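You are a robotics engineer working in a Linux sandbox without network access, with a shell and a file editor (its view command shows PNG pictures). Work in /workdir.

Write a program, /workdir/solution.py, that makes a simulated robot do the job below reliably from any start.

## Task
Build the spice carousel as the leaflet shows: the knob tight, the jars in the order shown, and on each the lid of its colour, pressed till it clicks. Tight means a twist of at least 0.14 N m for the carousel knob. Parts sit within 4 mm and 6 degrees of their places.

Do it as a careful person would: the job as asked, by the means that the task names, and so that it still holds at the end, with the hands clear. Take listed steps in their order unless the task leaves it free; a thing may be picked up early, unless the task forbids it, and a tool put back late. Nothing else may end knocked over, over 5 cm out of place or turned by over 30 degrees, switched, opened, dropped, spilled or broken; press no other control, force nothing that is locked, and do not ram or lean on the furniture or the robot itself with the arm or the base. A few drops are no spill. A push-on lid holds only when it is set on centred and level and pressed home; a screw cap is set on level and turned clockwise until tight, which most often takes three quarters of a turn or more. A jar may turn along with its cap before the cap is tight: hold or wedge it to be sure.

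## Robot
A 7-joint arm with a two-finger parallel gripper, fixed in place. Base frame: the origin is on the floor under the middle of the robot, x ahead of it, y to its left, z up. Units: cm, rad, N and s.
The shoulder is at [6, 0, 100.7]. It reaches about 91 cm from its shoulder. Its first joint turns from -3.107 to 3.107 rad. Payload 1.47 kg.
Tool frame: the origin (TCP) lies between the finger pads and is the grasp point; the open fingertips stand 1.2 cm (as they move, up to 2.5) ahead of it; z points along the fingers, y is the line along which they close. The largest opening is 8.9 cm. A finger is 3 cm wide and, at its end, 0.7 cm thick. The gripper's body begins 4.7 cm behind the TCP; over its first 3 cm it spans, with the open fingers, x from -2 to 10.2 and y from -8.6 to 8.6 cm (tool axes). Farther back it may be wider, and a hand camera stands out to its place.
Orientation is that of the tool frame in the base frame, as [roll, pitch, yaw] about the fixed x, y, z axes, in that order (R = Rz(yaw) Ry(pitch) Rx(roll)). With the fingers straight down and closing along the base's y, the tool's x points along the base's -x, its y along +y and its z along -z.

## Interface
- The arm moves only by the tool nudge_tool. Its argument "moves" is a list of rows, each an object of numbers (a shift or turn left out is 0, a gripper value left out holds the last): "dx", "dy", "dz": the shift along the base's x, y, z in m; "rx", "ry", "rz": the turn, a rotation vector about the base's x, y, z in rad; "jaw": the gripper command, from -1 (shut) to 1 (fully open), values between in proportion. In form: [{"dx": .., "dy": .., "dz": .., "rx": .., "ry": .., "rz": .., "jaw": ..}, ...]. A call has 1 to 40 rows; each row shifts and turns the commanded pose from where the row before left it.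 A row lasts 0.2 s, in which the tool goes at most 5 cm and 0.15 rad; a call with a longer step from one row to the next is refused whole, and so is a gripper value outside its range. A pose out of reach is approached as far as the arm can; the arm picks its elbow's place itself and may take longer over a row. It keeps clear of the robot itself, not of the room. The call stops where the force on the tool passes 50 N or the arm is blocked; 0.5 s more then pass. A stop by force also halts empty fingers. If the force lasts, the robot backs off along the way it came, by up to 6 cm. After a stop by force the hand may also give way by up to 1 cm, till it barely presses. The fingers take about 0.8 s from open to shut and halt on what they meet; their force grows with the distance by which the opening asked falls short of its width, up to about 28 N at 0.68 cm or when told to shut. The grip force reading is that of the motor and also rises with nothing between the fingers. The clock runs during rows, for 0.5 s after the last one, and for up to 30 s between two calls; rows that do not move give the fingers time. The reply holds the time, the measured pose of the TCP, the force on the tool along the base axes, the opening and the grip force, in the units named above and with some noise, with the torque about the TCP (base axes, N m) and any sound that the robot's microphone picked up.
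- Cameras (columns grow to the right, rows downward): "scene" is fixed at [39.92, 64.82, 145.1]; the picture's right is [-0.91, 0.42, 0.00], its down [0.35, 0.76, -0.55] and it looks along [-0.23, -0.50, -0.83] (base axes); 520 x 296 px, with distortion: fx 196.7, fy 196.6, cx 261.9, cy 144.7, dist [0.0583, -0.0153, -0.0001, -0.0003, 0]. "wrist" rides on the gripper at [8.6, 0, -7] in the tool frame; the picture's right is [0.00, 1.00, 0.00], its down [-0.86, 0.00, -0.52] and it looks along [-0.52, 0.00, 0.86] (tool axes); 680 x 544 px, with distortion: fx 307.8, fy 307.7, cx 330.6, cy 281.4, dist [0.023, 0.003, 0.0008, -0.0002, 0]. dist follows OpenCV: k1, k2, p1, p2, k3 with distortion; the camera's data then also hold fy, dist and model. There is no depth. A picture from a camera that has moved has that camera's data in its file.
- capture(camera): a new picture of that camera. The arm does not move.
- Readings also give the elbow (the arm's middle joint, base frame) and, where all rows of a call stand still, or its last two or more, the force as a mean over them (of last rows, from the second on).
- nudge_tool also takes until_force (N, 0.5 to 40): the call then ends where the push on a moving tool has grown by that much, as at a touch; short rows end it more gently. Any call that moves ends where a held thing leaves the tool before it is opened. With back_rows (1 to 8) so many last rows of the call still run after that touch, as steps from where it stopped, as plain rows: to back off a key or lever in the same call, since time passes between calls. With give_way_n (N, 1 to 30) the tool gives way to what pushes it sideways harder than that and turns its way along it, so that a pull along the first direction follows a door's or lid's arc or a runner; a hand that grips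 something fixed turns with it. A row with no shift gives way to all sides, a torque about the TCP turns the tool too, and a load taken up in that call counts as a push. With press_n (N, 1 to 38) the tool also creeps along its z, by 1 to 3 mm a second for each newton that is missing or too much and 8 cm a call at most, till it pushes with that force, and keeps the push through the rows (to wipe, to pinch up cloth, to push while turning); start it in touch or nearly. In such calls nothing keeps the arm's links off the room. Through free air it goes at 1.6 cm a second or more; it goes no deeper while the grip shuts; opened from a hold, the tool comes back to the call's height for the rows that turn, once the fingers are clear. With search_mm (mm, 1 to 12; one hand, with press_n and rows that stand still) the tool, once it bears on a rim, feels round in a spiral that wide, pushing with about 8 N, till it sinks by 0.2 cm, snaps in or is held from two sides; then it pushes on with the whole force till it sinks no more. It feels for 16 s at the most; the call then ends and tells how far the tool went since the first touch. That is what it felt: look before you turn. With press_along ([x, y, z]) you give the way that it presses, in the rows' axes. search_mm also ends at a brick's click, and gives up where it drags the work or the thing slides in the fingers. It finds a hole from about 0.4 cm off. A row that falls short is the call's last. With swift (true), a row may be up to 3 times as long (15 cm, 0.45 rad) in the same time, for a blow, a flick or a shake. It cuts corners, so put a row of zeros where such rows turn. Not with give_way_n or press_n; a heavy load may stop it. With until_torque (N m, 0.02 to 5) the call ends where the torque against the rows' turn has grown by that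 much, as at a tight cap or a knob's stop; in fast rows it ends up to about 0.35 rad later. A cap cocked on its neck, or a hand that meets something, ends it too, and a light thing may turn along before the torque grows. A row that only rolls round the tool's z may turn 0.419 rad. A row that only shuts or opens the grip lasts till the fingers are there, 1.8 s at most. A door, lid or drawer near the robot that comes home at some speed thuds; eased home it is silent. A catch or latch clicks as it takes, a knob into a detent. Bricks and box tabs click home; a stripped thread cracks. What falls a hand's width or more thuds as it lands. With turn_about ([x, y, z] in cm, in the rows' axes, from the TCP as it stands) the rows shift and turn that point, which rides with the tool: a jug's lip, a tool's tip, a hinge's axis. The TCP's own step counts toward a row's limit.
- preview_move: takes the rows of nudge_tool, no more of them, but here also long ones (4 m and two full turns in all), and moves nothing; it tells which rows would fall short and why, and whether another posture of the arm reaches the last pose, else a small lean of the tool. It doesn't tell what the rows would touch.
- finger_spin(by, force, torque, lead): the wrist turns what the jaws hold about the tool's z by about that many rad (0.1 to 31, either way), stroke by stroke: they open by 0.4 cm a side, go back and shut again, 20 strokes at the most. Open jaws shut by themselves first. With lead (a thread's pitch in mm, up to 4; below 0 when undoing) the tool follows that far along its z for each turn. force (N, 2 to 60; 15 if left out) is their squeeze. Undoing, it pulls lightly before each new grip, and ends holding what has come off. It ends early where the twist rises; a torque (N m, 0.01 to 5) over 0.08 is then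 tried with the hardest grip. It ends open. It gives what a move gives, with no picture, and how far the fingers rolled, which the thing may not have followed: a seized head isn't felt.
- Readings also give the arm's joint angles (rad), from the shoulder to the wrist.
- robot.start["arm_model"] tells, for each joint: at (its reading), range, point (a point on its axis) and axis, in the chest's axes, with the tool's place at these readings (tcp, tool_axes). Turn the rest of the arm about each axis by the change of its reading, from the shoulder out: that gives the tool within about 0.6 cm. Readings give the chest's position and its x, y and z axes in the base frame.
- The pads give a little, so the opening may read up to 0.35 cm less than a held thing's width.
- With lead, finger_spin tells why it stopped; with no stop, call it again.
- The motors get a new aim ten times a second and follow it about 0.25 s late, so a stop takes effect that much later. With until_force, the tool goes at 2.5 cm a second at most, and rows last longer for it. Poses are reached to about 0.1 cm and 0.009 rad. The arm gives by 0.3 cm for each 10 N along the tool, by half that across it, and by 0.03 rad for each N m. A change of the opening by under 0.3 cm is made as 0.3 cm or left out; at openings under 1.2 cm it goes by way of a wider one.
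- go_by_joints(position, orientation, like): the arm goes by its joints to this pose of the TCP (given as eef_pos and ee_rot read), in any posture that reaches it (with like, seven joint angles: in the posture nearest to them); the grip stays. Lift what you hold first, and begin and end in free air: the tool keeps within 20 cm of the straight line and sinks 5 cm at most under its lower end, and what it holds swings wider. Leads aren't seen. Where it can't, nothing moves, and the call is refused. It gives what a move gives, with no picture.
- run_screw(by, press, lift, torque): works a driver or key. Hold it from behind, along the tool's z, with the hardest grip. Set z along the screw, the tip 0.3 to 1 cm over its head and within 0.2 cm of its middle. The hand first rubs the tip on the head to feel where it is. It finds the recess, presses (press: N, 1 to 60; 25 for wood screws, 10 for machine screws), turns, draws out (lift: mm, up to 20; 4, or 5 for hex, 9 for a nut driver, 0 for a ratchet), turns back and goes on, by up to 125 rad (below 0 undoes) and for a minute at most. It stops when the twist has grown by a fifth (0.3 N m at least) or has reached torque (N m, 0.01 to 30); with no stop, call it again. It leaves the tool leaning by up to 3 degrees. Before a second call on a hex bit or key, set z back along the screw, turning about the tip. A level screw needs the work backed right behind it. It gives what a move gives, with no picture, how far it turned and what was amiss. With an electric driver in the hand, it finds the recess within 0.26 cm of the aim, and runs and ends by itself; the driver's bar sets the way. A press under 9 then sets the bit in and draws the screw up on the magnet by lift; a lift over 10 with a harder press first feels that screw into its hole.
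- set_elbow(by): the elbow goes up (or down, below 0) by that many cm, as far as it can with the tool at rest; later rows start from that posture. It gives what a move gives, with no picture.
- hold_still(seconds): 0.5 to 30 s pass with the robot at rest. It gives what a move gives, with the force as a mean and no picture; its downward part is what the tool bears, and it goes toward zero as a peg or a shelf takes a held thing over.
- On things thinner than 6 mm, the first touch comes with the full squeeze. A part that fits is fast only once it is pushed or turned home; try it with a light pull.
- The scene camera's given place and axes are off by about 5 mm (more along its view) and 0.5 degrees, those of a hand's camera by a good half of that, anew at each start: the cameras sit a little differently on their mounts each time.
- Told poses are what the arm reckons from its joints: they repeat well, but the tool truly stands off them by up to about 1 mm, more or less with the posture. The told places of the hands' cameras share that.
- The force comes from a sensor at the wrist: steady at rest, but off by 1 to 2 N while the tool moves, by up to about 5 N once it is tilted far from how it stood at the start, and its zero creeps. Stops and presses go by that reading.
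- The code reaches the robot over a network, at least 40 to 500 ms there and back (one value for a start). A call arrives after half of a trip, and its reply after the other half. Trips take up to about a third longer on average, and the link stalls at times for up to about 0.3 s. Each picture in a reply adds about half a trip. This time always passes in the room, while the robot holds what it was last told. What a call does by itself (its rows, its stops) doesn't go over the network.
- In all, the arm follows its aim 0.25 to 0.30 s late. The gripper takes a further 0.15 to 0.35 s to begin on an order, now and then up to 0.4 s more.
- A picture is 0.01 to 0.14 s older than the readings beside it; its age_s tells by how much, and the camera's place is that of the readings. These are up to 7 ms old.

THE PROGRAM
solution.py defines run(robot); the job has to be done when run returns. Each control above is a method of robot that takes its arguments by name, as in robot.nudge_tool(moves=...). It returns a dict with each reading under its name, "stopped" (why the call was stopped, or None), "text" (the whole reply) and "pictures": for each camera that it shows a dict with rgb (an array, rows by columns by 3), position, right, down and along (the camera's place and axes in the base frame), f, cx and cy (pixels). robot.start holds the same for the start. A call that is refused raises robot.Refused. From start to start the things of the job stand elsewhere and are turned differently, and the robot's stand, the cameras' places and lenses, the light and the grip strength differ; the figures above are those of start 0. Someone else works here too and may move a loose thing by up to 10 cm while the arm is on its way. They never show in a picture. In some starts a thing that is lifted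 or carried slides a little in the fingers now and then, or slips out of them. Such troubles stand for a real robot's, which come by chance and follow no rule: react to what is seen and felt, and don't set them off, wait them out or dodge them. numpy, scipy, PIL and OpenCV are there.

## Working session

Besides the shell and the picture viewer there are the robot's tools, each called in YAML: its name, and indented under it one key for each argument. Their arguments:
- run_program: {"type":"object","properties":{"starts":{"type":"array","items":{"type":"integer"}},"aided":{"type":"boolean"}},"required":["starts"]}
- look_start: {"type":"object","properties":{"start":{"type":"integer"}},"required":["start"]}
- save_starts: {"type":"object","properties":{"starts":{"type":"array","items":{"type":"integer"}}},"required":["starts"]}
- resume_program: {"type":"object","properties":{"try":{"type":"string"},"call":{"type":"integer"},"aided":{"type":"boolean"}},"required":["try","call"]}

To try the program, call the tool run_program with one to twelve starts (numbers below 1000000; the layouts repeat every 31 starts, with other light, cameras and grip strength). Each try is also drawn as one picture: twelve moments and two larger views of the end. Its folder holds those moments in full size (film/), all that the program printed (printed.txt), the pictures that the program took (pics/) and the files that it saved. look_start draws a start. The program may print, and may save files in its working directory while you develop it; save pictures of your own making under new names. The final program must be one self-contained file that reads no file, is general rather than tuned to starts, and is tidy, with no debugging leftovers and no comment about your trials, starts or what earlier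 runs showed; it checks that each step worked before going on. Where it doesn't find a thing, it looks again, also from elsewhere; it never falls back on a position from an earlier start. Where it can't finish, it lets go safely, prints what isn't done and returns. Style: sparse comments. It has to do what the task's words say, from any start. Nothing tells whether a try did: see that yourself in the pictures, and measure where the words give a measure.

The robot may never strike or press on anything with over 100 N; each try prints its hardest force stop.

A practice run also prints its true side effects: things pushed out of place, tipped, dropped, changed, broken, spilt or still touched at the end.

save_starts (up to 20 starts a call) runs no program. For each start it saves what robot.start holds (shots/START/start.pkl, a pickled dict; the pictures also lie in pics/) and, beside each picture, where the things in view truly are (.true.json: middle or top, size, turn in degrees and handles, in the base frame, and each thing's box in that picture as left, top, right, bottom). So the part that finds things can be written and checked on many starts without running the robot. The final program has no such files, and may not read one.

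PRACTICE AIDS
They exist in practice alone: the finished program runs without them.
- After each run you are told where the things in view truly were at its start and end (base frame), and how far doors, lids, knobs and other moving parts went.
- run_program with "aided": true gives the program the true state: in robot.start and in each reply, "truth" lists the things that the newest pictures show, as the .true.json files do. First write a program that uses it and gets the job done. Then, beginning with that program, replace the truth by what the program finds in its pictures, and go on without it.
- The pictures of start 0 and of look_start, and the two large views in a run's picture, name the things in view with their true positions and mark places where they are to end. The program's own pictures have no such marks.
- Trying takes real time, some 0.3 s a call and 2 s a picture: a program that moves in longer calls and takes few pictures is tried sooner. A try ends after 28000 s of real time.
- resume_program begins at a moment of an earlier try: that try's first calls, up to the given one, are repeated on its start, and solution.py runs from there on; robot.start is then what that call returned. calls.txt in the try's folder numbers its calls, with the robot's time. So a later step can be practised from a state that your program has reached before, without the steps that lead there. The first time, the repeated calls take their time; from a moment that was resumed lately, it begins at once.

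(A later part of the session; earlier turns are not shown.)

run_program:
  starts: [131,132,133,134,135,136,137,138,139,140,141,142]

```text
start 131: the program ran to its end; ended at 1206 s after 399 calls; force stops 0; side effects: none; picture: runs/036_start131/film.png
truly, at the start (base frame, cm): carousel base middle [66.5, 17.2, 81.3], turned -113.0 degrees; bamboo turntable middle [73.0, 43.0, 76.0], turned -95.0 degrees; bamboo jar ring middle [73.7, -3.6, 75.5], turned 6.0 degrees; steel sleeve middle [50.5, 5.6, 76.3], turned 119.0 degrees; red spice jar middle [58.2, 36.0, 77.5], turned -42.0 degrees; yellow spice jar middle [52.1, 13.6, 77.5], turned -105.0 degrees; green spice jar middle [44.3, 49.4, 77.5], turned 178.0 degrees; orange spice jar middle [80.3, 24.9, 77.5], turned 123.0 degrees; blue spice jar middle [49.9, 37.8, 77.5], turned 119.0 degrees; black spice jar middle [57.7, 46.2, 77.5], turned 57.0 degrees; carousel knob middle [46.8, 21.0, 75.6], turned 152.0 degrees; red jar lid middle [44.6, -3.5, 74.8], turned -87.0 degrees; yellow jar lid middle [59.4, -14.1, 74.8], turned -19.0 degrees; green jar lid middle [58.0, 1.3, 74.8], turned -99.0 degrees; orange jar lid middle [44.5, 4.6, 74.8], turned 23.0 degrees; blue jar lid middle [49.9, -15.2, 74.8], turned 178.0 degrees
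truly, at the end (base frame, cm): bamboo turntable middle [66.4, 17.2, 77.8], turned -91.0 degrees; bamboo jar ring middle [66.6, 17.2, 81.3], turned 43.0 degrees; steel sleeve middle [66.6, 17.2, 85.1], turned 111.0 degrees; red spice jar middle [70.8, 21.3, 80.1], turned -43.0 degrees; yellow spice jar middle [65.3, 23.0, 80.1], turned -52.0 degrees; green spice jar middle [61.1, 19.0, 80.1], turned 43.0 degrees; orange spice jar middle [62.2, 13.2, 80.1], turned 162.0 degrees; blue spice jar middle [68.0, 11.4, 80.1], turned 118.0 degrees; black spice jar middle [72.2, 15.5, 80.1], turned 65.0 degrees; carousel knob middle [66.5, 17.2, 89.1], turned 160.0 degrees; red jar lid middle [70.8, 21.3, 83.3], turned -74.0 degrees; yellow jar lid middle [65.3, 23.0, 83.3], turned 18.0 degrees; green jar lid middle [61.1, 19.0, 83.3], turned -158.0 degrees; orange jar lid middle [62.2, 13.2, 83.3], turned -14.0 degrees; blue jar lid middle [68.0, 11.4, 83.3], turned -168.0 degrees; black jar lid middle [72.2, 15.5, 83.3], turned -62.0 degrees
done; 16; real; 690; cpu; 108; 136 TROUBLE orange jar the orange jar is not where it was; 226 TROUBLE blue lid the fingers met something on their way to the blue lid; 240 TROUBLE blue lid the fingers met something on their way to the blue lid; 254 TROUBLE blue lid the fingers met something on their way to the blue lid; 268 TROUBLE blue lid the blue lid is not where it was; 285 TROUBLE blue lid the fingers met something on their way to the blue lid; 300 TROUBLE blue lid the fingers met something on their way to the blue lid; 314 TROUBLE blue lid the fingers met something on their way to the blue lid

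start 132: the program ran to its end; ended at 850 s after 313 calls; force stops 0; side effects: none; picture: runs/036_start132/film.png
truly, at the start (base frame, cm): carousel base middle [40.1, 63.3, 81.3], turned -19.0 degrees; bamboo turntable middle [24.1, 78.4, 76.0], turned -55.0 degrees; bamboo jar ring middle [56.4, 44.9, 75.5], turned 17.0 degrees; steel sleeve middle [37.4, 40.0, 76.3], turned 78.0 degrees; red spice jar middle [4.9, 61.8, 77.5], turned 24.0 degrees; yellow spice jar middle [16.0, 51.0, 77.5], turned 82.0 degrees; green spice jar middle [-0.5, 67.3, 77.5], turned -27.0 degrees; orange spice jar middle [15.8, 62.2, 77.5], turned -110.0 degrees; blue spice jar middle [8.0, 53.6, 77.5], turned -132.0 degrees; black spice jar middle [10.0, 70.2, 77.5], turned 106.0 degrees; carousel knob middle [31.4, 43.0, 75.6], turned 128.0 degrees; red jar lid middle [22.6, 57.2, 74.8], turned -34.0 degrees; yellow jar lid middle [48.6, 30.3, 74.8], turned -45.0 degrees; green jar lid middle [34.9, 33.1, 74.8], turned -5.0 degrees; orange jar lid middle [24.0, 48.4, 74.8], turned 47.0 degrees; blue jar lid middle [42.3, 26.0, 74.8], turned 177.0 degrees
truly, at the end (base frame, cm): bamboo turntable middle [34.0, 62.2, 77.8], turned -48.0 degrees; bamboo jar ring middle [34.0, 62.3, 81.3], turned 36.0 degrees; steel sleeve middle [34.0, 62.3, 85.1], turned 79.0 degrees; red spice jar middle [33.4, 68.2, 80.1], turned 23.0 degrees; yellow spice jar middle [28.7, 64.7, 80.1], turned 82.0 degrees; green spice jar middle [29.3, 58.9, 80.1], turned -169.0 degrees; orange spice jar middle [34.6, 56.4, 80.1], turned -91.0 degrees; blue spice jar middle [39.4, 59.9, 80.1], turned -131.0 degrees; black spice jar middle [38.8, 65.8, 80.1], turned 105.0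 degrees; carousel knob middle [34.0, 62.3, 89.1], turned 132.0 degrees; red jar lid middle [33.4, 68.2, 83.3], turned 57.0 degrees; yellow jar lid middle [28.7, 64.7, 83.3], turned -23.0 degrees; green jar lid middle [29.3, 58.9, 83.3], turned -6.0 degrees; orange jar lid middle [34.6, 56.4, 83.3], turned 21.0 degrees; blue jar lid middle [39.4, 59.9, 83.3], turned 118.0 degrees; black jar lid middle [38.8, 65.8, 83.3], turned 92.0 degrees
done; 16; real; 556; cpu; 74; 21 TROUBLE turntable the carousel is not where it was

start 133: the program ran to its end; ended at 924 s after 358 calls; force stops 0; side effects: none; picture: runs/036_start133/film.png
truly, at the start (base frame, cm): carousel base middle [56.6, 16.6, 81.3], turned 25.0 degrees; bamboo turntable middle [67.4, 42.4, 76.0], turned -92.0 degrees; bamboo jar ring middle [67.8, -6.1, 75.5], turned 109.0 degrees; steel sleeve middle [40.9, 31.4, 76.3], turned 93.0 degrees; red spice jar middle [51.9, 38.7, 77.5], turned -126.0 degrees; yellow spice jar middle [77.0, 20.3, 77.5], turned 160.0 degrees; green spice jar middle [42.6, 46.7, 77.5], turned -34.0 degrees; orange spice jar middle [47.8, 30.9, 77.5], turned 100.0 degrees; blue spice jar middle [40.3, 38.0, 77.5], turned 31.0 degrees; black spice jar middle [51.6, 46.1, 77.5], turned -147.0 degrees; carousel knob middle [43.1, 16.4, 75.6], turned -52.0 degrees; red jar lid middle [42.8, -18.5, 74.8], turned -91.0 degrees; yellow jar lid middle [42.3, -3.3, 74.8], turned -119.0 degrees; green jar lid middle [73.2, 11.1, 74.8], turned -20.0 degrees; orange jar lid middle [38.9, 7.6, 74.8], turned -154.0 degrees; blue jar lid middle [42.4, -11.4, 74.8], turned -114.0 degrees
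truly, at the end (base frame, cm): bamboo turntable middle [56.6, 16.6, 77.8], turned -82.0 degrees; bamboo jar ring middle [56.6, 16.5, 81.3], turned 111.0 degrees; steel sleeve middle [56.6, 16.6, 85.1], turned 84.0 degrees; red spice jar middle [54.5, 22.1, 80.1], turned -127.0 degrees; yellow spice jar middle [50.8, 17.5, 80.1], turned 160.0 degrees; green spice jar middle [53.0, 12.0, 80.1], turned -35.0 degrees; orange spice jar middle [58.8, 10.9, 80.1], turned 101.0 degrees; carousel knob middle [56.5, 16.6, 89.1], turned -45.0 degrees; red jar lid middle [42.8, -18.5, 74.8], turned -91.0 degrees; yellow jar lid middle [50.8, 17.5, 83.3], turned -105.0 degrees; green jar lid middle [53.0, 12.0, 83.3], turned -14.0 degrees; orange jar lid middle [58.8, 10.9, 83.3], turned -152.0 degrees; blue jar lid middle [62.4, 15.6, 83.3], turned -100.0 degrees
Stopped because the fingers met something on their way to the red lid. Not done: red lid.
done; 15; real; 613; cpu; 97; 259 TROUBLE red lid the fingers met something on their way to the red lid; 271 TROUBLE red lid the fingers met something on their way to the red lid; 283 TROUBLE red lid the fingers met something on their way to the red lid; 298 TROUBLE red lid the fingers met something on their way to the red lid; 313 TROUBLE red lid the fingers met something on their way to the red lid; 325 TROUBLE red lid the fingers met something on their way to the red lid; 341 TROUBLE red lid the red lid is not where it was; 353 TROUBLE red lid the fingers met something on their way to the red lid

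start 134: the program ran to its end; ended at 833 s after 290 calls; force stops 0; side effects: none; picture: runs/036_start134/film.png
truly, at the start (base frame, cm): carousel base middle [62.5, 4.8, 81.3], turned -87.0 degrees; bamboo turntable middle [68.3, 26.0, 76.0], turned -16.0 degrees; bamboo jar ring middle [67.6, -20.9, 75.5], turned 0.0 degrees; steel sleeve middle [38.9, -3.7, 76.3], turned 108.0 degrees; red spice jar middle [48.7, 22.8, 77.5], turned -93.0 degrees; yellow spice jar middle [46.8, 5.0, 77.5], turned 177.0 degrees; green spice jar middle [40.5, 35.6, 77.5], turned -126.0 degrees; orange spice jar middle [48.9, 12.7, 77.5], turned -135.0 degrees; blue spice jar middle [40.0, 22.3, 77.5], turned -84.0 degrees; black spice jar middle [48.1, 32.4, 77.5], turned 130.0 degrees; carousel knob middle [50.4, -10.3, 75.6], turned -81.0 degrees; red jar lid middle [44.3, -26.1, 74.8], turned 87.0 degrees; yellow jar lid middle [54.1, -29.3, 74.8], turned 109.0 degrees; green jar lid middle [77.5, 1.8, 74.8], turned -8.0 degrees; orange jar lid middle [39.1, 7.2, 74.8], turned -136.0 degrees; blue jar lid middle [37.5, -26.2, 74.8], turned 98.0 degrees
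truly, at the end (base frame, cm): bamboo turntable middle [62.6, 4.8, 77.8], turned -32.0 degrees; bamboo jar ring middle [62.6, 4.8, 81.3], turned 29.0 degrees; steel sleeve middle [62.6, 4.8, 85.1], turned 108.0 degrees; red spice jar middle [67.6, 7.7, 80.1], turned -92.0 degrees; yellow spice jar middle [62.7, 10.8, 80.1], turned -140.0 degrees; green spice jar middle [57.5, 7.8, 80.1], turned 82.0 degrees; orange spice jar middle [57.5, 1.8, 80.1], turned -136.0 degrees; blue spice jar middle [62.6, -1.1, 80.1], turned -83.0 degrees; black spice jar middle [67.6, 1.8, 80.1], turned 150.0 degrees; carousel knob middle [62.5, 4.8, 89.1], turned -78.0 degrees; red jar lid middle [67.6, 7.7, 83.3], turned 88.0 degrees; yellow jar lid middle [62.7, 10.8, 83.3], turned 115.0 degrees; green jar lid middle [57.5, 7.8, 83.3], turned -24.0 degrees; orange jar lid middle [57.5, 1.8, 83.3], turned -92.0 degrees; blue jar lid middle [62.6, -1.1, 83.3], turned 106.0 degrees; black jar lid middle [67.6, 1.8, 83.3], turned -120.0 degrees
done; 16; real; 560; cpu; 74; 15 TROUBLE turntable the turntable is not where it was

start 135: the program ran to its end; ended at 876 s after 295 calls; force stops 0; side effects: none; picture: runs/036_start135/film.png
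truly, at the start (base frame, cm): carousel base middle [43.9, 57.6, 81.3], turned -134.0 degrees; bamboo turntable middle [22.8, 67.0, 76.0], turned 161.0 degrees; bamboo jar ring middle [58.0, 42.9, 75.5], turned -42.0 degrees; steel sleeve middle [44.8, 34.3, 76.3], turned -12.0 degrees; red spice jar middle [2.0, 59.0, 77.5], turned -124.0 degrees; yellow spice jar middle [15.0, 44.7, 77.5], turned 22.0 degrees; green spice jar middle [5.5, 47.6, 77.5], turned 35.0 degrees; orange spice jar middle [12.0, 53.8, 77.5], turned 116.0 degrees; blue spice jar middle [38.6, 44.6, 77.5], turned -159.0 degrees; black spice jar middle [28.0, 48.2, 77.5], turned -138.0 degrees; carousel knob middle [25.6, 40.1, 75.6], turned 67.0 degrees; red jar lid middle [41.8, 15.3, 74.8], turned 130.0 degrees; yellow jar lid middle [29.1, 31.0, 74.8], turned 151.0 degrees; green jar lid middle [40.7, 26.3, 74.8], turned -110.0 degrees; orange jar lid middle [57.5, 23.5, 74.8], turned -80.0 degrees; blue jar lid middle [51.0, 27.7, 74.8], turned 24.0 degrees
truly, at the end (base frame, cm): bamboo turntable middle [43.3, 57.0, 77.8], turned 161.0 degrees; bamboo jar ring middle [43.3, 57.1, 81.3], turned -35.0 degrees; steel sleeve middle [43.4, 57.0, 85.1], turned -12.0 degrees; red spice jar middle [48.2, 53.9, 80.1], turned -131.0 degrees; yellow spice jar middle [48.8, 59.6, 80.1], turned 26.0 degrees; green spice jar middle [43.8, 63.0, 80.1], turned 34.0 degrees; orange spice jar middle [38.4, 60.5, 80.1], turned 117.0 degrees; blue spice jar middle [38.1, 54.7, 80.1], turned 147.0 degrees; black spice jar middle [42.9, 51.3, 80.1], turned -139.0 degrees; carousel knob middle [43.3, 57.0, 89.1], turned 75.0 degrees; red jar lid middle [48.2, 53.9, 83.3], turned 124.0 degrees; yellow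 jar lid middle [48.8, 59.6, 83.3], turned 170.0 degrees; green jar lid middle [43.8, 63.0, 83.3], turned -110.0 degrees; orange jar lid middle [38.4, 60.5, 83.3], turned -68.0 degrees; blue jar lid middle [38.1, 54.7, 83.3], turned -9.0 degrees; black jar lid middle [42.9, 51.3, 83.3], turned 148.0 degrees
done; 16; real; 552; cpu; 69; 196 TROUBLE blue lid the blue lid is not where it was

start 136: the program ran to its end; ended at 702 s after 271 calls; force stops 0; side effects: none; picture: runs/036_start136/film.png
truly, at the start (base frame, cm): carousel base middle [37.0, 46.6, 81.3], turned -135.0 degrees; bamboo turntable middle [23.3, 66.9, 76.0], turned -144.0 degrees; bamboo jar ring middle [58.1, 36.9, 75.5], turned -44.0 degrees; steel sleeve middle [29.4, 36.5, 76.3], turned 43.0 degrees; red spice jar middle [12.1, 44.5, 77.5], turned 87.0 degrees; yellow spice jar middle [16.6, 39.0, 77.5], turned -32.0 degrees; green spice jar middle [5.7, 59.6, 77.5], turned -34.0 degrees; orange spice jar middle [8.9, 51.3, 77.5], turned -34.0 degrees; blue spice jar middle [24.9, 32.0, 77.5], turned -101.0 degrees; black spice jar middle [18.3, 49.5, 77.5], turned -46.0 degrees; carousel knob middle [24.6, 44.2, 75.6], turned 132.0 degrees; red jar lid middle [42.3, 23.8, 74.8], turned 4.0 degrees; yellow jar lid middle [47.3, 16.9, 74.8], turned -4.0 degrees; green jar lid middle [40.8, 33.9, 74.8], turned -110.0 degrees; orange jar lid middle [30.5, 27.0, 74.8], turned -140.0 degrees; blue jar lid middle [44.4, 10.3, 74.8], turned 51.0 degrees
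truly, at the end (base frame, cm): bamboo turntable middle [37.2, 46.5, 77.8], turned -138.0 degrees; bamboo jar ring middle [37.2, 46.5, 81.3], turned -39.0 degrees; steel sleeve middle [37.2, 46.5, 85.1], turned 39.0 degrees; red spice jar middle [41.9, 42.8, 80.1], turned 71.0 degrees; yellow spice jar middle [42.8, 48.5, 80.1], turned -31.0 degrees; green spice jar middle [38.2, 52.3, 80.1], turned 34.0 degrees; orange spice jar middle [32.7, 50.2, 80.1], turned -34.0 degrees; blue spice jar middle [31.8, 44.3, 80.1], turned -104.0 degrees; black spice jar middle [36.3, 40.6, 80.1], turned -46.0 degrees; carousel knob middle [37.2, 46.4, 89.1], turned 38.0 degrees; red jar lid middle [41.9, 42.8, 83.3], turned 3.0 degrees; yellow jar lid middle [42.8, 48.5, 83.3], turned -2.0 degrees; green jar lid middle [38.2, 52.3, 83.3], turned 4.0 degrees; orange jar lid middle [32.7, 50.2, 83.3], turned -133.0 degrees; blue jar lid middle [31.8, 44.3, 83.3], turned 126.0 degrees; black jar lid middle [36.3, 40.6, 83.3], turned 7.0 degrees
done; 16; real; 531; cpu; 70

start 137: the program ran to its end; ended at 705 s after 272 calls; force stops 0; side effects: none; picture: runs/036_start137/film.png
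truly, at the start (base frame, cm): carousel base middle [64.8, 15.5, 81.3], turned -75.0 degrees; bamboo turntable middle [67.0, 37.9, 76.0], turned 154.0 degrees; bamboo jar ring middle [64.0, -8.2, 75.5], turned -87.0 degrees; steel sleeve middle [49.7, 24.6, 76.3], turned -140.0 degrees; red spice jar middle [42.1, 12.1, 77.5], turned -83.0 degrees; yellow spice jar middle [41.4, 39.7, 77.5], turned 105.0 degrees; green spice jar middle [42.2, 47.1, 77.5], turned 45.0 degrees; orange spice jar middle [52.1, 10.4, 77.5], turned 178.0 degrees; blue spice jar middle [49.2, 18.6, 77.5], turned -88.0 degrees; black spice jar middle [49.2, 35.4, 77.5], turned -100.0 degrees; carousel knob middle [39.8, 30.0, 75.6], turned -10.0 degrees; red jar lid middle [42.2, -3.4, 74.8], turned -78.0 degrees; yellow jar lid middle [49.4, -14.2, 74.8], turned 96.0 degrees; green jar lid middle [49.2, 3.2, 74.8], turned 104.0 degrees; orange jar lid middle [42.7, 4.4, 74.8], turned -99.0 degrees; blue jar lid middle [40.2, -11.3, 74.8], turned 109.0 degrees
truly, at the end (base frame, cm): bamboo turntable middle [64.8, 15.6, 77.8], turned 154.0 degrees; bamboo jar ring middle [64.9, 15.5, 81.3], turned -61.0 degrees; steel sleeve middle [64.9, 15.5, 85.1], turned -135.0 degrees; red spice jar middle [70.8, 15.5, 80.1], turned -82.0 degrees; yellow spice jar middle [67.9, 20.5, 80.1], turned 107.0 degrees; green spice jar middle [62.2, 20.7, 80.1], turned -172.0 degrees; orange spice jar middle [59.1, 15.6, 80.1], turned 156.0 degrees; blue spice jar middle [62.0, 10.5, 80.1], turned -87.0 degrees; black spice jar middle [67.8, 10.5, 80.1], turned -130.0 degrees; carousel knob middle [64.8, 15.5, 89.1], turned -1.0 degrees; red jar lid middle [70.8, 15.5, 83.3], turned -76.0 degrees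; yellow jar lid middle [67.9, 20.5, 83.3], turned 69.0 degrees; green jar lid middle [62.2, 20.7, 83.3], turned 118.0 degrees; orange jar lid middle [59.1, 15.6, 83.3], turned -83.0 degrees; blue jar lid middle [62.0, 10.5, 83.3], turned 105.0 degrees; black jar lid middle [67.8, 10.5, 83.3], turned -81.0 degrees
done; 16; real; 500; cpu; 71

start 138: the program ran to its end; ended at 771 s after 289 calls; force stops 0; side effects: none; picture: runs/036_start138/film.png
truly, at the start (base frame, cm): carousel base middle [40.6, 48.4, 81.3], turned -43.0 degrees; bamboo turntable middle [27.2, 63.4, 76.0], turned -53.0 degrees; bamboo jar ring middle [57.3, 39.0, 75.5], turned -139.0 degrees; steel sleeve middle [27.6, 38.0, 76.3], turned 105.0 degrees; red spice jar middle [14.7, 72.8, 77.5], turned 58.0 degrees; yellow spice jar middle [23.5, 45.4, 77.5], turned -171.0 degrees; green spice jar middle [5.6, 62.6, 77.5], turned -161.0 degrees; orange spice jar middle [47.0, 59.7, 77.5], turned 157.0 degrees; blue spice jar middle [15.8, 52.5, 77.5], turned 162.0 degrees; black spice jar middle [12.2, 45.2, 77.5], turned -113.0 degrees; carousel knob middle [43.6, 29.0, 75.6], turned -12.0 degrees; red jar lid middle [35.7, 30.8, 74.8], turned -51.0 degrees; yellow jar lid middle [51.0, 15.5, 74.8], turned 99.0 degrees; green jar lid middle [23.0, 31.8, 74.8], turned 74.0 degrees; orange jar lid middle [30.0, 26.6, 74.8], turned -99.0 degrees; blue jar lid middle [39.7, 18.8, 74.8], turned -19.0 degrees
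truly, at the end (base frame, cm): bamboo turntable middle [40.7, 48.3, 77.8], turned -46.0 degrees; bamboo jar ring middle [40.7, 48.3, 81.3], turned -150.0 degrees; steel sleeve middle [40.7, 48.3, 85.1], turned 105.0 degrees; red spice jar middle [40.7, 54.2, 80.1], turned 140.0 degrees; yellow spice jar middle [35.7, 51.2, 80.1], turned -170.0 degrees; green spice jar middle [35.6, 45.2, 80.1], turned 80.0 degrees; orange spice jar middle [40.8, 42.3, 80.1], turned 162.0 degrees; blue spice jar middle [45.8, 45.4, 80.1], turned 163.0 degrees; black spice jar middle [45.8, 51.3, 80.1], turned -113.0 degrees; carousel knob middle [40.6, 48.3, 89.1], turned -5.0 degrees; red jar lid middle [40.7, 54.2, 83.3], turned -7.0 degrees; yellow jar lid middle [35.7, 51.2, 83.3], turned 100.0 degrees; green jar lid middle [35.6, 45.2, 83.3], turned 74.0 degrees; orange jar lid middle [40.8, 42.3, 83.3], turned -103.0 degrees; blue jar lid middle [45.8, 45.4, 83.3], turned -42.0 degrees; black jar lid middle [45.8, 51.3, 83.3], turned 49.0 degrees
done; 16; real; 543; cpu; 79; 159 TROUBLE red jar the red jar is not where it was

start 139: the program ran to its end; ended at 817 s after 287 calls; force stops 0; side effects: none; picture: runs/036_start139/film.png
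truly, at the start (base frame, cm): carousel base middle [41.1, 54.2, 81.3], turned -49.0 degrees; bamboo turntable middle [27.5, 75.5, 76.0], turned -27.0 degrees; bamboo jar ring middle [60.8, 44.4, 75.5], turned 61.0 degrees; steel sleeve middle [46.5, 32.8, 76.3], turned -124.0 degrees; red spice jar middle [14.2, 63.8, 77.5], turned -108.0 degrees; yellow spice jar middle [10.8, 55.6, 77.5], turned -4.0 degrees; green spice jar middle [1.8, 61.3, 77.5], turned 149.0 degrees; orange spice jar middle [46.8, 68.4, 77.5], turned 76.0 degrees; blue spice jar middle [23.3, 55.3, 77.5], turned 66.0 degrees; black spice jar middle [9.9, 69.9, 77.5], turned 55.0 degrees; carousel knob middle [52.3, 61.2, 75.6], turned -24.0 degrees; red jar lid middle [27.6, 45.1, 74.8], turned 78.0 degrees; yellow jar lid middle [40.6, 26.1, 74.8], turned 121.0 degrees; green jar lid middle [35.7, 39.6, 74.8], turned 31.0 degrees; orange jar lid middle [18.1, 50.1, 74.8], turned -110.0 degrees; blue jar lid middle [47.8, 20.5, 74.8], turned 26.0 degrees
truly, at the end (base frame, cm): bamboo turntable middle [41.2, 54.2, 77.8], turned -27.0 degrees; bamboo jar ring middle [41.2, 54.3, 81.3], turned 84.0 degrees; steel sleeve middle [41.1, 54.2, 85.1], turned -135.0 degrees; red spice jar middle [41.7, 60.2, 80.1], turned -107.0 degrees; yellow spice jar middle [36.4, 57.7, 80.1], turned -5.0 degrees; green spice jar middle [35.9, 52.0, 80.1], turned -22.0 degrees; orange spice jar middle [40.7, 48.3, 80.1], turned 76.0 degrees; blue spice jar middle [46.1, 50.9, 80.1], turned 67.0 degrees; black spice jar middle [46.7, 56.6, 80.1], turned 79.0 degrees; carousel knob middle [41.1, 54.2, 89.1], turned 9.0 degrees; red jar lid middle [41.7, 60.2, 83.3], turned 109.0 degrees; yellow jar lid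 middle [36.4, 57.7, 83.3], turned 143.0 degrees; green jar lid middle [35.9, 52.0, 83.3], turned 9.0 degrees; orange jar lid middle [40.7, 48.3, 83.3], turned -109.0 degrees; blue jar lid middle [46.1, 50.9, 83.3], turned -140.0 degrees; black jar lid middle [46.7, 56.6, 83.3], turned -10.0 degrees
done; 16; real; 542; cpu; 67

start 140: the program ran to its end; ended at 732 s after 284 calls; force stops 0; side effects: none; picture: runs/036_start140/film.png
truly, at the start (base frame, cm): carousel base middle [39.2, 60.8, 81.3], turned 132.0 degrees; bamboo turntable middle [19.7, 76.4, 76.0], turned 25.0 degrees; bamboo jar ring middle [65.4, 45.1, 75.5], turned 39.0 degrees; steel sleeve middle [26.8, 58.1, 76.3], turned 90.0 degrees; red spice jar middle [13.4, 52.2, 77.5], turned -154.0 degrees; yellow spice jar middle [3.6, 51.2, 77.5], turned 26.0 degrees; green spice jar middle [18.8, 41.0, 77.5], turned 41.0 degrees; orange spice jar middle [28.1, 47.6, 77.5], turned -93.0 degrees; blue spice jar middle [8.0, 64.6, 77.5], turned -76.0 degrees; black spice jar middle [-0.9, 65.2, 77.5], turned -131.0 degrees; carousel knob middle [31.0, 36.8, 75.6], turned 59.0 degrees; red jar lid middle [42.5, 44.6, 74.8], turned -63.0 degrees; yellow jar lid middle [50.5, 24.8, 74.8], turned 65.0 degrees; green jar lid middle [47.1, 37.4, 74.8], turned -105.0 degrees; orange jar lid middle [32.7, 27.5, 74.8], turned 22.0 degrees; blue jar lid middle [35.3, 17.4, 74.8], turned 157.0 degrees
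truly, at the end (base frame, cm): bamboo turntable middle [38.6, 59.9, 77.8], turned 24.0 degrees; bamboo jar ring middle [38.6, 60.0, 81.3], turned 24.0 degrees; steel sleeve middle [38.6, 60.0, 85.1], turned 81.0 degrees; red spice jar middle [43.9, 62.5, 80.1], turned -156.0 degrees; yellow spice jar middle [39.4, 65.9, 80.1], turned 27.0 degrees; green spice jar middle [33.9, 63.6, 80.1], turned 48.0 degrees; orange spice jar middle [33.3, 57.7, 80.1], turned -94.0 degrees; blue spice jar middle [38.1, 54.1, 80.1], turned -96.0 degrees; black spice jar middle [43.4, 56.6, 80.1], turned -143.0 degrees; carousel knob middle [38.6, 59.9, 89.1], turned 68.0 degrees; red jar lid middle [43.9, 62.5, 83.3], turned -102.0 degrees; yellow jar lid middle [39.4, 65.9, 83.3], turned 66.0 degrees; green jar lid middle [33.9, 63.6, 83.3], turned -82.0 degrees; orange jar lid middle [33.3, 57.7, 83.3], turned 22.0 degrees; blue jar lid middle [38.1, 54.1, 83.3], turned 135.0 degrees; black jar lid middle [43.4, 56.6, 83.3], turned 168.0 degrees
done; 16; real; 518; cpu; 62

start 141: the program ran to its end; ended at 878 s after 333 calls; force stops 0; side effects: none; picture: runs/036_start141/film.png
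truly, at the start (base frame, cm): carousel base middle [42.7, 58.3, 81.3], turned -168.0 degrees; bamboo turntable middle [25.7, 75.1, 76.0], turned -37.0 degrees; bamboo jar ring middle [57.8, 43.7, 75.5], turned -45.0 degrees; steel sleeve middle [24.4, 55.1, 76.3], turned 38.0 degrees; red spice jar middle [30.0, 46.0, 77.5], turned 20.0 degrees; yellow spice jar middle [17.0, 51.8, 77.5], turned 83.0 degrees; green spice jar middle [19.1, 61.7, 77.5], turned -52.0 degrees; orange spice jar middle [26.1, 37.5, 77.5], turned 132.0 degrees; blue spice jar middle [7.3, 58.6, 77.5], turned 130.0 degrees; black spice jar middle [1.8, 62.6, 77.5], turned -43.0 degrees; carousel knob middle [43.1, 19.2, 75.6], turned -107.0 degrees; red jar lid middle [37.4, 26.8, 74.8], turned 65.0 degrees; yellow jar lid middle [53.2, 23.1, 74.8], turned 172.0 degrees; green jar lid middle [22.1, 43.7, 74.8], turned -151.0 degrees; orange jar lid middle [33.2, 34.2, 74.8], turned -43.0 degrees; blue jar lid middle [38.8, 42.1, 74.8], turned 133.0 degrees
truly, at the end (base frame, cm): bamboo turntable middle [42.2, 57.6, 77.8], turned -52.0 degrees; bamboo jar ring middle [42.2, 57.6, 81.3], turned -28.0 degrees; steel sleeve middle [42.3, 57.5, 85.1], turned 25.0 degrees; red spice jar middle [37.2, 54.7, 80.1], turned 21.0 degrees; yellow spice jar middle [42.4, 51.8, 80.1], turned 85.0 degrees; green spice jar middle [47.5, 54.9, 80.1], turned -52.0 degrees; orange spice jar middle [47.3, 60.7, 80.1], turned 131.0 degrees; blue spice jar middle [42.2, 63.6, 80.1], turned 135.0 degrees; black spice jar middle [37.1, 60.5, 80.1], turned 123.0 degrees; carousel knob middle [42.2, 57.5, 89.1], turned -100.0 degrees; red jar lid middle [37.2, 54.7, 83.3], turned 82.0 degrees; yellow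 jar lid middle [42.4, 51.8, 83.3], turned -28.0 degrees; green jar lid middle [47.5, 54.9, 83.3], turned -151.0 degrees; orange jar lid middle [47.3, 60.7, 83.3], turned -41.0 degrees; blue jar lid middle [42.2, 63.6, 83.3], turned -167.0 degrees; black jar lid middle [37.1, 60.5, 83.3], turned -127.0 degrees
done; 16; real; 637; cpu; 106; 129 TROUBLE blue jar the blue jar left the fingers; 145 TROUBLE blue jar the blue jar left the fingers; 246 TROUBLE blue lid the blue lid is not where it was

start 142: the program ran to its end; ended at 840 s after 285 calls; force stops 0; side effects: none; picture: runs/036_start142/film.png
truly, at the start (base frame, cm): carousel base middle [40.4, 48.8, 81.3], turned 46.0 degrees; bamboo turntable middle [23.4, 70.4, 76.0], turned 51.0 degrees; bamboo jar ring middle [59.9, 39.6, 75.5], turned 52.0 degrees; steel sleeve middle [23.9, 33.3, 76.3], turned -112.0 degrees; red spice jar middle [34.6, 36.5, 77.5], turned 164.0 degrees; yellow spice jar middle [13.8, 48.1, 77.5], turned -124.0 degrees; green spice jar middle [4.4, 60.9, 77.5], turned 21.0 degrees; orange spice jar middle [27.7, 40.7, 77.5], turned -161.0 degrees; blue spice jar middle [12.5, 56.7, 77.5], turned -5.0 degrees; black spice jar middle [39.3, 64.4, 77.5], turned -79.0 degrees; carousel knob middle [34.2, 58.4, 75.6], turned 54.0 degrees; red jar lid middle [41.1, 19.1, 74.8], turned -164.0 degrees; yellow jar lid middle [57.3, 20.9, 74.8], turned 78.0 degrees; green jar lid middle [52.8, 53.7, 74.8], turned 160.0 degrees; orange jar lid middle [40.0, 29.3, 74.8], turned 19.0 degrees; blue jar lid middle [49.4, 15.2, 74.8], turned -53.0 degrees
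truly, at the end (base frame, cm): bamboo turntable middle [40.4, 48.9, 77.8], turned 45.0 degrees; bamboo jar ring middle [40.5, 48.8, 81.3], turned 90.0 degrees; steel sleeve middle [40.5, 48.7, 85.1], turned -111.0 degrees; red spice jar middle [40.5, 43.0, 80.1], turned 163.0 degrees; yellow spice jar middle [45.7, 46.0, 80.1], turned -155.0 degrees; green spice jar middle [45.6, 51.6, 80.1], turned 61.0 degrees; orange spice jar middle [40.6, 54.8, 80.1], turned -160.0 degrees; blue spice jar middle [35.4, 51.9, 80.1], turned 18.0 degrees; black spice jar middle [35.4, 45.9, 80.1], turned -87.0 degrees; carousel knob middle [40.4, 48.8, 89.1], turned 61.0 degrees; red jar lid middle [40.5, 43.0, 83.3], turned -169.0 degrees; yellow jar lid middle [45.7, 46.0, 83.3], turned -88.0 degrees; green jar lid middle [45.6, 51.6, 83.3], turned 162.0 degrees; orange jar lid middle [40.6, 54.8, 83.3], turned 43.0 degrees; blue jar lid middle [35.4, 51.9, 83.3], turned 22.0 degrees; black jar lid middle [35.4, 45.9, 83.3], turned -8.0 degrees
done; 16; real; 579; cpu; 78; 203 TROUBLE blue lid the blue lid is not where it was
```

```bash
cd /workdir; awk '$1>=245 && $1<=300' runs/036_start133/log.txt | cut -c1-260
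```

```text
245   . 664.30 [42.13 -3.32 76.78] e [-0.01  0.01 -0.08] F [ 0.2 -0.5  0.9] w 5.75 q [ 0.2   0.06 -0.28  2.71 -0.35  0.3   1.17] 
246   . 666.30 [42.15 -3.27 76.82] e [ 0.01  0.06 -0.04] F [ 0.3 -0.3  0.8] w 4.16 q [ 0.2   0.05 -0.28  2.71 -0.34  0.3   1.16] 
246 grip yellow lid 4.16 -0.15
247   . 667.10 [42.12 -3.29 78.35] e [-0.02  0.04 -0.01] F [-0.1 -0.2  0.9] w 4.16 q [ 0.2  -0.01 -0.28  2.71 -0.33  0.36  1.15] 
248   . 670.20 [50.75 17.5  95.33] e [0.02 0.12 0.  ] F [ 0.4 -0.4  1.1] w 4.16 q [ 0.45  0.   -0.02  2.1  -0.16  0.97  1.18] 
249 held yellow lid [ 0.02 -0.03  0.    0.04  0.  ] 0.84 0.84
249 carousel [56.67 16.33] moved [-0.09 -0.02] 0.00 score 0.56 259
250   . 672.20 [50.75 17.47 87.99] e [0.08 0.04 0.  ] F [ 0.4 -0.3  0.9] w 4.16 q [ 0.44  0.1  -0.02  2.21 -0.19  0.77  1.2 ] 
251   . 674.30 [50.66 17.43 85.36] e [-0.01 -0.    0.37] F [ 0.1 -0.3  1.8] w 4.16 q [ 0.44  0.14 -0.02  2.24 -0.2   0.69  1.23] {'stopped': 'stopped in row 2: the force on the tool changed by as much as was aske', 'stopped in row 2': 'the force on the tool ch
251 lowered yellow lid [ 0.01 -0.   -0.03] [ 0.1 -0.3  1.8]
252   . 675.80 [50.82 17.51 84.87] e [ 0.16  0.08 -0.49] F [-4.9 -2.5 19.9] w 4.16 q [ 0.44  0.16 -0.02  2.24 -0.2   0.68  1.23] {'heard': 'snap'}
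252 pressed 26 snap [50.82 17.51 84.87] [-4.04 -2.43 16.06]
253   . 677.80 [50.76 17.49 84.86] e [-0.06 -0.02 -0.01] F [ 0.2 -0.6  1. ] w 4.89 q [ 0.44  0.16 -0.02  2.24 -0.21  0.68  1.23] 
254   . 679.10 [50.55 17.4  94.14] e [-0.27 -0.11 -1.13] F [-0.3 -0.2  0.8] w 4.89 q [ 0.43  0.01 -0.01  2.13 -0.16  0.95  1.16] 
255   . 679.90 [50.83 17.5  95.26] e [ 0.01 -0.01 -0.01] F [ 0.1 -0.6  0.8] w 4.89 q [ 0.43  0.01 -0.01  2.09 -0.15  0.98  1.16] 
256 carousel [56.72 16.31] moved [ 0.05 -0.02] -0.01 score 0.53 254
256 seated yellow lid [-0.01  0.01] 0.70 57 colour 0.03
256 plan red lid 0.29 tilt 0.15 -2.14 -1.99 0.01 0.23
257   . 684.10 [ 42.85 -18.65  95.23] e [ 0.08  0.08 -0.04] F [ 0.1 -0.6  1.2] w 5.75 q [ 0.12 -0.12 -0.51  2.18 -0.19  1.16 -0.82] 
258 confirm red lid [0.23 0.09] 0.60 57 colour 0.03
259   . 689.20 [ 43.04 -18.67  85.88] e [ 0.04 -0.03  5.62] F [0.2 0.3 1.7] w 5.75 q [ 0.1   0.04 -0.52  2.32 -0.13  0.87 -0.84] {'stopped': 'stopped in row 4: the force on the tool changed by as much as was aske', 'stopped in row 4': 'the force on the tool ch
259 TROUBLE red lid the fingers met something on their way to the red lid
260   . 690.40 [ 42.92 -18.64  95.1 ] e [-0.12  0.03 -0.03] F [ 0.  -0.2  1.3] w 5.75 q [ 0.11 -0.11 -0.5   2.18 -0.19  1.16 -0.82] 
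261   . 695.20 [ 47.58  15.43 119.03] e [-0.18  0.14  0.03] F [ 0.5 -0.2  1.2] w 8.88 q [ 0.62 -0.04 -0.25  1.43 -0.02  1.74 -2.57] 
263   . 698.10 [ 51.76  19.89 112.04] e [-0.16  0.11  0.04] F [-0.1 -0.3  1.3] w 8.88 q [ 0.59  0.09 -0.27  1.51  0.17  1.55 -1.54] 
265   . 701.70 [ 59.22  15.77 116.13] e [-0.16  0.05  0.13] F [ 0.1 -0.4  1. ] w 8.88 q [ 0.58  0.1  -0.32  1.44  0.05  1.36 -0.03] 
267   . 705.40 [ 55.13   8.32 112.08] e [-0.18  0.06  0.08] F [ 0.3 -0.6  1.2] w 8.88 q [ 0.58  0.08 -0.37  1.52 -0.12  1.53  1.5 ] 
268 seated red lid [0.32 0.35] 0.36 214 colour 0.61
268 carousel [56.71 16.34] moved [-0.01  0.03] -0.00 score 0.52 1255
268 stock 1 of 1 red lid[ 42.7 -18.8]
268 plan red lid 0.31 tilt 0.10 -2.14 -1.99 0.01 0.26
269   . 713.30 [ 42.49 -18.62  94.32] e [-0.25  0.13  0.12] F [ 0.1 -0.3  1.2] w 5.75 q [ 0.48 -0.19 -0.88  2.23 -0.24  1.12 -0.79] 
270 confirm red lid [0.16 0.1 ] 0.61 57 colour 0.03
271   . 718.00 [ 42.8  -18.67  85.87] e [-0.1  -0.02  5.67] F [0.  0.2 1.3] w 5.75 q [ 0.48  0.01 -0.91  2.37 -0.11  0.82 -0.87] {'stopped': 'stopped in row 4: the force on the tool changed by as much as was aske', 'stopped in row 4': 'the force on the tool ch
271 TROUBLE red lid the fingers met something on their way to the red lid
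272   . 719.40 [ 42.71 -18.7   95.1 ] e [-0.09 -0.03 -0.03] F [ 0.2 -0.2  1.1] w 5.75 q [ 0.45 -0.19 -0.84  2.21 -0.24  1.14 -0.79] 
273   . 724.30 [ 47.76  15.42 119.05] e [0.   0.13 0.05] F [ 0.3 -0.7  1.1] w 8.88 q [ 1.03 -0.02 -0.66  1.41 -0.02  1.75 -2.57] 
275   . 727.10 [ 52.    19.75 112.06] e [ 0.08 -0.03  0.06] F [ 0.  -0.3  1.1] w 8.88 q [ 0.96  0.12 -0.69  1.5   0.23  1.56 -1.59] 
277   . 730.80 [ 59.44  15.78 116.13] e [0.06 0.06 0.13] F [0.2 0.  0.9] w 8.88 q [ 1.06  0.15 -0.87  1.44  0.15  1.36 -0.09] 
279   . 734.40 [ 55.35   8.43 112.06] e [0.04 0.17 0.06] F [ 0.6 -0.5  1.3] w 8.88 q [ 1.26  0.17 -1.13  1.52  0.    1.52  1.41] 
280 seated red lid [0.35 0.27] 0.34 212 colour 0.61
280 carousel [56.71 16.34] moved [-0.    0.01] -0.00 score 0.52 1257
280 stock 1 of 1 red lid[ 42.7 -18.8]
280 plan red lid 0.31 tilt 0.15 -2.01 -1.99 0.01 0.23
281   . 742.40 [ 42.74 -18.65  94.14] e [-0.03  0.05 -0.06] F [ 0.  -0.5  1.2] w 5.75 q [ 1.21 -0.83 -1.31  2.15 -0.86  1.5  -0.42] 
282 confirm red lid [0.21 0.1 ] 0.59 57 colour 0.03
283   . 748.40 [ 43.   -18.61  82.46] e [ 0.03 -0.02  2.2 ] F [ 0.3 -0.3  1.2] w 5.75 q [ 1.34 -0.86 -1.61  2.28 -1.07  1.25 -0.3 ] {'stopped': 'stopped in row 4: the force on the tool changed by as much as was aske', 'stopped in row 4': 'the force on the tool
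283 TROUBLE red lid the fingers met something on their way to the red lid
284   . 749.80 [ 42.99 -18.6   95.14] e [-0.01  0.01  0.01] F [ 0.1 -0.7  1.2] w 5.75 q [ 1.2  -0.79 -1.29  2.13 -0.84  1.5  -0.43] 
284 elbow -19.68 [  3.6  -20.29 122.29]
285   . 751.40 [ 43.   -18.6   95.11] e [ 0.    0.01 -0.02] F [ 0.2 -0.6  1.1] w 5.75 q [ 0.75 -0.24 -1.09  2.19 -0.36  1.19 -0.81] {'out of reach, approached as fa': 'row 1'}
285 elbow after [  5.89  -6.48 129.7 ] t: 751.4
286   . 756.00 [ 47.74  15.2  119.07] e [-0.02 -0.09  0.07] F [ 0.2 -0.5  1.2] w 8.88 q [ 1.46 -0.06 -1.05  1.42 -0.05  1.75 -2.53] 
288   . 758.90 [ 51.94  19.71 112.12] e [ 0.02 -0.07  0.12] F [ 0.3 -0.4  1.4] w 8.88 q [ 1.38  0.2  -1.2   1.49  0.34  1.59 -1.67] 
290   . 762.50 [ 59.33  15.64 116.21] e [-0.05 -0.08  0.21] F [-0.2 -0.8  1.3] w 8.88 q [ 1.44  0.44 -1.53  1.42  0.52  1.46 -0.31] 
291 elbow 9.36 [ 12.89  11.77 127.08]
292   . 763.80 [ 59.32  15.67 116.11] e [-0.06 -0.05  0.11] F [ 0.1 -0.5  1.2] w 8.88 q [ 1.36  0.26 -1.28  1.44  0.29  1.38 -0.18] {'out of reach, approached as fa': 'row 1'}
292 elbow after [ 12.82   7.61 128.71] t: 763.8
293   . 767.30 [ 55.29   8.15 112.07] e [-0.02 -0.11  0.07] F [ 0.  -0.4  1.3] w 8.88 q [ 1.44  0.52 -1.62  1.49  0.38  1.6   1.14] 
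294 seated red lid [0.32 0.3 ] 0.37 213 colour 0.62
294 carousel [56.71 16.34] moved [ 0.   -0.01] 0.00 score 0.53 1256
294 stock 1 of 1 red lid[ 42.7 -18.8]
294 plan red lid 0.31 tilt 0.15 -2.41 -1.99 0.01 0.23
294 elbow 11.54 [ 13.1   13.6  126.21]
295   . 772.20 [ 55.31   8.21 112.07] e [-0.   -0.05  0.07] F [-0.1 -0.8  1.4] w 8.88 q [ 1.36  0.24 -1.29  1.51  0.08  1.54  1.36] {'out of reach, approached as fa': 'row 1'}
295 elbow after [ 12.68   7.11 128.81] t: 772.2
296   . 775.60 [ 42.83 -18.77  94.1 ] e [ 0.03 -0.   -0.1 ] F [ 0.4 -0.5  1.4] w 5.75 q [ 1.26 -0.88 -1.33  2.1  -0.86  1.55 -0.02] 
297 confirm red lid [0.19 0.08] 0.62 57 colour 0.04
298   . 780.20 [ 42.94 -18.75  85.91] e [-0.06 -0.07  5.65] F [-1.2  0.2  3.5] w 5.75 q [ 1.31 -0.91 -1.52  2.22 -0.99  1.38  0.03] {'stopped': 'stopped in row 3: the force on the tool changed by as much as was aske', 'stopped in row 3': 'the force on the tool
298 TROUBLE red lid the fingers met something on their way to the red lid
299   . 781.50 [ 42.96 -18.73  95.09] e [ 0.02  0.02 -0.04] F [-0.2 -0.3  1.2] w 5.75 q [ 1.25 -0.85 -1.32  2.09 -0.84  1.56 -0.03] 
299 elbow -20.69 [  4.21 -21.81 120.91]
300   . 782.90 [ 42.93 -18.74  95.1 ] e [-0.01  0.01 -0.03] F [ 0.  -0.5  1.2] w 5.75 q [ 0.88 -0.24 -1.23  2.14 -0.32  1.23 -0.45] {'out of reach, approached as fa': 'row 1'}
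300 elbow after [  6.51  -7.1  129.61] t: 782.9
```

```bash
cd /workdir; awk '$1>=218 && $1<=242' runs/036_start131/log.txt | cut -c1-260; echo; awk '$1>=305 && $1<=340' runs/036_start131/log.txt | grep -v '^[0-9]*   \.' | cut -c1-260
```

```text
218   . 743.60 [72.56 15.36 84.94] e [ 0.04  0.02 -0.08] F [-0.1  0.1 -0.1] w 4.88 q [ 0.21  0.99 -0.01  0.87  0.1   1.35  0.82] 
219   . 745.20 [72.33 15.34 93.53] e [-0.19  0.   -1.75] F [-0.1  0.  -0.6] w 4.88 q [ 0.2   0.93 -0.01  0.74  0.1   1.51  0.84] 
220   . 746.50 [72.51 15.38 95.42] e [-0.01  0.04  0.14] F [-0.1  0.1  0. ] w 4.88 q [ 0.2   0.95 -0.01  0.65  0.1   1.57  0.84] 
221 carousel [66.61 17.13] moved [ 0.03 -0.01] 0.00 score 0.49 262
221 seated black lid [0.01 0.01] 0.40 57 colour 0.20
221 plan blue lid 0.18 tilt 0.10 2.17 1.26 0.02 0.14
222   . 751.50 [ 50.06 -15.32  95.39] e [ 0.02 -0.02  0.11] F [-0.6 -0.2  0. ] w 5.80 q [-0.1   0.05 -0.28  2.01  0.11  1.14  0.88] 
223 confirm blue lid [-0.02  0.03] 0.68 57 colour 0.05
224   . 759.30 [ 50.09 -15.25  80.22] e [0.07 0.02 0.02] F [-0.3  0.1  0. ] w 5.80 q [-0.12  0.29 -0.25  2.18  0.22  0.74  0.78] 
225 confirm blue lid [-0.06  0.06] 0.51 57 colour 0.03
226   . 762.00 [ 50.06 -15.26  79.04] e [ 0.1  -0.04  2.24] F [-0.3  0.3 -0.2] w 5.80 q [-0.12  0.32 -0.25  2.19  0.24  0.71  0.77] {'stopped': 'stopped in row 1: the force on the tool changed by as much as was aske', 'stopped in row 1': 'the force on the tool
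226 TROUBLE blue lid the fingers met something on their way to the blue lid
227   . 764.10 [ 50.   -15.25  95.16] e [-0.06  0.01  0.04] F [-0.3  0.4  0.1] w 5.80 q [-0.1   0.05 -0.28  2.02  0.11  1.13  0.88] 
228   . 772.30 [ 50.07  15.73 118.86] e [-0.03 -0.   -0.14] F [-0.3  0.  -0.1] w 8.88 q [ 0.31  0.06  0.04  1.33 -0.01  1.75 -2.59] 
230   . 775.90 [ 54.19  20.22 111.87] e [-0.1   0.03 -0.13] F [-0.4 -0.1  0.4] w 8.88 q [ 0.33  0.17 -0.    1.41  0.15  1.56 -1.53] 
232   . 780.40 [ 61.63  16.17 115.89] e [-0.09  0.07 -0.11] F [-0.3  0.2 -0.2] w 8.88 q [ 0.39  0.19 -0.12  1.33  0.03  1.38 -0.02] 
234   . 784.90 [ 57.55   8.79 111.87] e [-0.07  0.12 -0.13] F [-0.5 -0.1 -0.2] w 8.88 q [ 0.45  0.17 -0.24  1.41 -0.11  1.55  1.5 ] 
235 seated blue lid [-0.11  0.19] 0.36 218 colour 1.07
235 carousel [66.65 17.19] moved [0.04 0.06] -0.00 score 0.47 1272
235 stock 4 of 4 orange lid[44.6  4.6] yellow lid[ 59.6 -14.2] green lid[58.2  1.3] blue lid[ 50.  -15.2]
235 plan blue lid 0.18 tilt 0.15 2.82 1.26 0.01 0.12
236   . 791.80 [ 50.09 -15.21  94.04] e [-0.04  0.07 -0.16] F [-0.3  0.2  0.1] w 5.80 q [ 0.1   0.14 -0.47  1.94  0.12  1.22  0.22] 
237 confirm blue lid [0.02 0.03] 0.67 57 colour 0.06
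238   . 799.10 [ 50.17 -15.25  80.27] e [0.02 0.   0.01] F [-0.4  0.   0. ] w 5.80 q [ 0.12  0.38 -0.49  2.09  0.28  0.89  0.1 ] 
239 confirm blue lid [-0.11  0.01] 0.70 57 colour 0.01
240   . 801.40 [ 50.25 -15.3   79.91] e [ 0.21 -0.06  3.05] F [-0.8  0.2  0.6] w 5.80 q [ 0.12  0.38 -0.49  2.1   0.29  0.86  0.1 ] {'stopped': 'stopped in row 1: the force on the tool changed by as much as was aske', 'stopped in row 1': 'the force on the tool
240 TROUBLE blue lid the fingers met something on their way to the blue lid
241   . 803.40 [ 50.12 -15.25  95.1 ] e [-0.13  0.05 -0.02] F [-0.3  0.   0. ] w 5.80 q [ 0.15  0.14 -0.53  1.92  0.12  1.26  0.23] 
242   . 810.40 [ 50.19  15.68 119.07] e [ 0.09 -0.05  0.07] F [-0.4  0.   0. ] w 8.88 q [ 0.51  0.06 -0.18  1.32  0.01  1.75 -2.59] 

309 seated blue lid [-0.18  0.11] 0.35 217 colour 1.04
309 carousel [66.66 17.18] moved [-0.01 -0.01] -0.00 score 0.47 1274
309 stock 4 of 4 orange lid[44.6  4.6] yellow lid[ 59.6 -14.2] green lid[58.2  1.3] blue lid[ 50.  -15.2]
309 plan blue lid 0.18 tilt 0.05 2.69 1.26 0.01 0.14
311 confirm blue lid [-0.02  0.03] 0.65 57 colour 0.06
313 confirm blue lid [-0.11  0.01] 0.66 57 colour 0.02
314 TROUBLE blue lid the fingers met something on their way to the blue lid
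321 elbow 8.63 [ 15.51  11.79 126.29]
322 elbow after [ 15.5    8.1  127.71] t: 1029.7
324 seated blue lid [-0.1   0.09] 0.34 218 colour 1.05
324 carousel [66.67 17.19] moved [0.01 0.01] -0.00 score 0.46 1270
324 stock 4 of 4 orange lid[44.6  4.6] yellow lid[ 59.6 -14.2] green lid[58.2  1.3] blue lid[ 50.  -15.2]
324 plan blue lid 0.19 tilt 0.15 1.51 1.26 0.03 0.11
324 elbow 8.05 [ 15.3   10.51 127.01]
325 elbow after [ 15.51   5.   128.53] t: 1039.2
327 confirm blue lid [-0.07  0.02] 0.66 57 colour 0.07
329 confirm blue lid [-0.03  0.09] 0.69 56 colour 0.04
331 grip blue lid 4.16 0.15
334 held blue lid [ 0.04 -0.07  0.01 -0.03 -0.  ] 0.80 0.80
334 carousel [66.57 17.14] moved [-0.1  -0.05] 0.00 score 0.56 255
336 lowered blue lid [-0.    0.03  0.05] [-0.9  0.1  0.8]
337 pressed 26 snap [68.05 11.34 85.04] [-5.5  -0.05 14.55]
```

```bash
cd /workdir; cat tmp/h.py; ls runs/036_start133 runs/036_start133/pics | head -100 | tr '\n' ' '
```

```text
import pickle,sys,time,glob,os
exec(''.join(open(f).read() for f in sorted(glob.glob('/workdir/src/[a-e]_*.py'))))
def log(*a): print(*a)
def logstock(*a): pass
np.set_printoptions(precision=2, suppress=True, linewidth=200)
def load(run):
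    V=pickle.load(open(f'runs/{run}/views.pkl','rb'))
    files=[f for f in sorted(glob.glob(f'runs/{run}/pics/*_wrist.png')) if not os.path.basename(f).startswith('000')]
    for v,f in zip(V,files[-len(V):]): v['file']=f
    return {v['n']:v for v in V}
def mkview(v):
    pic=dict(v['cam'],rgb=cv2.imread(v['file'])[...,::-1].copy())
    return View(pic,v['mount'],v['hand'])
def mktable(v):
    t=Table.__new__(Table); t.slack=0.0; t.__dict__.update(v['table']); return t
def mkparts(v): return [Part(*p) for p in v['parts']]
def show(v,parts,z=1,crop=None):
    im=(np.clip(v.image*0.45,0,1)**0.8*255).astype(np.uint8)[...,::-1].copy()
    im=cv2.resize(im,None,fx=z,fy=z,interpolation=cv2.INTER_CUBIC)
    for p in parts:
        pts,_=v.edges(p,parts)
        for u in v.project(p.foot+pts@p.axes.T): cv2.circle(im,tuple(np.round(((u+0.5)*z-0.5)*8).astype(int)),5,(0,255,0),-1,cv2.LINE_AA,3)
    if crop is not None:
        c=(v.project(np.array(crop[0],float))*z).astype(int); h=crop[1]
        im=cv2.getRectSubPix(im,(2*h,2*h),(float(c[0]),float(c[1])))
    return im
def tile(ims,n,path='tmp/m.png'):
    ims=ims+[np.zeros_like(ims[0])]*(-len(ims)%n)
    cv2.imwrite(path,np.vstack([np.hstack(ims[i:i+n]) for i in range(0,len(ims),n)]))
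runs/036_start133: calls.txt film film.png log.txt pics printed.txt solution.py views.pkl  runs/036_start133/pics: 000_scene.json 000_scene.png 000_wrist.json 000_wrist.png 003_wrist.json 003_wrist.png 004_scene.json 004_scene.png 007_wrist.json 007_wrist.png 008_scene.json 008_scene.png 013_wrist.json 013_wrist.png 014_scene.json 014_scene.png 017_wrist.json 017_wrist.png 018_scene.json 018_scene.png 021_wrist.json 021_wrist.png 023_wrist.json 023_wrist.png 026_wrist.json 026_wrist.png 028_wrist.json 028_wrist.png 031_wrist.json 031_wrist.png 033_wrist.json 033_wrist.png 041_wrist.json 041_wrist.png 043_wrist.json 043_wrist.png 050_wrist.json 050_wrist.png 053_wrist.json 053_wrist.png 056_wrist.json 056_wrist.png 063_wrist.json 063_wrist.png 066_wrist.json 066_wrist.png 073_wrist.json 073_wrist.png 076_wrist.json 076_wrist.png 078_wrist.json 078_wrist.png 084_wrist.json 084_wrist.png 090_wrist.json 090_wrist.png 093_wrist.json 093_wrist.png 096_wrist.json 096_wrist.png 101_wrist.json 101_wrist.png 118_wrist.json 118_wrist.png 120_wrist.json 120_wrist.png 123_wrist.json 123_wrist.png 128_wrist.json 128_wrist.png 133_wrist.json 133_wrist.png 136_wrist.json 136_wrist.png 138_wrist.json 138_wrist.png 143_wrist.json 143_wrist.png 148_wrist.json 148_wrist.png 151_wrist.json 151_wrist.png 153_wrist.json 153_wrist.png 158_wrist.json 158_wrist.png 163_wrist.json 163_wrist.png 166_wrist.json 
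```

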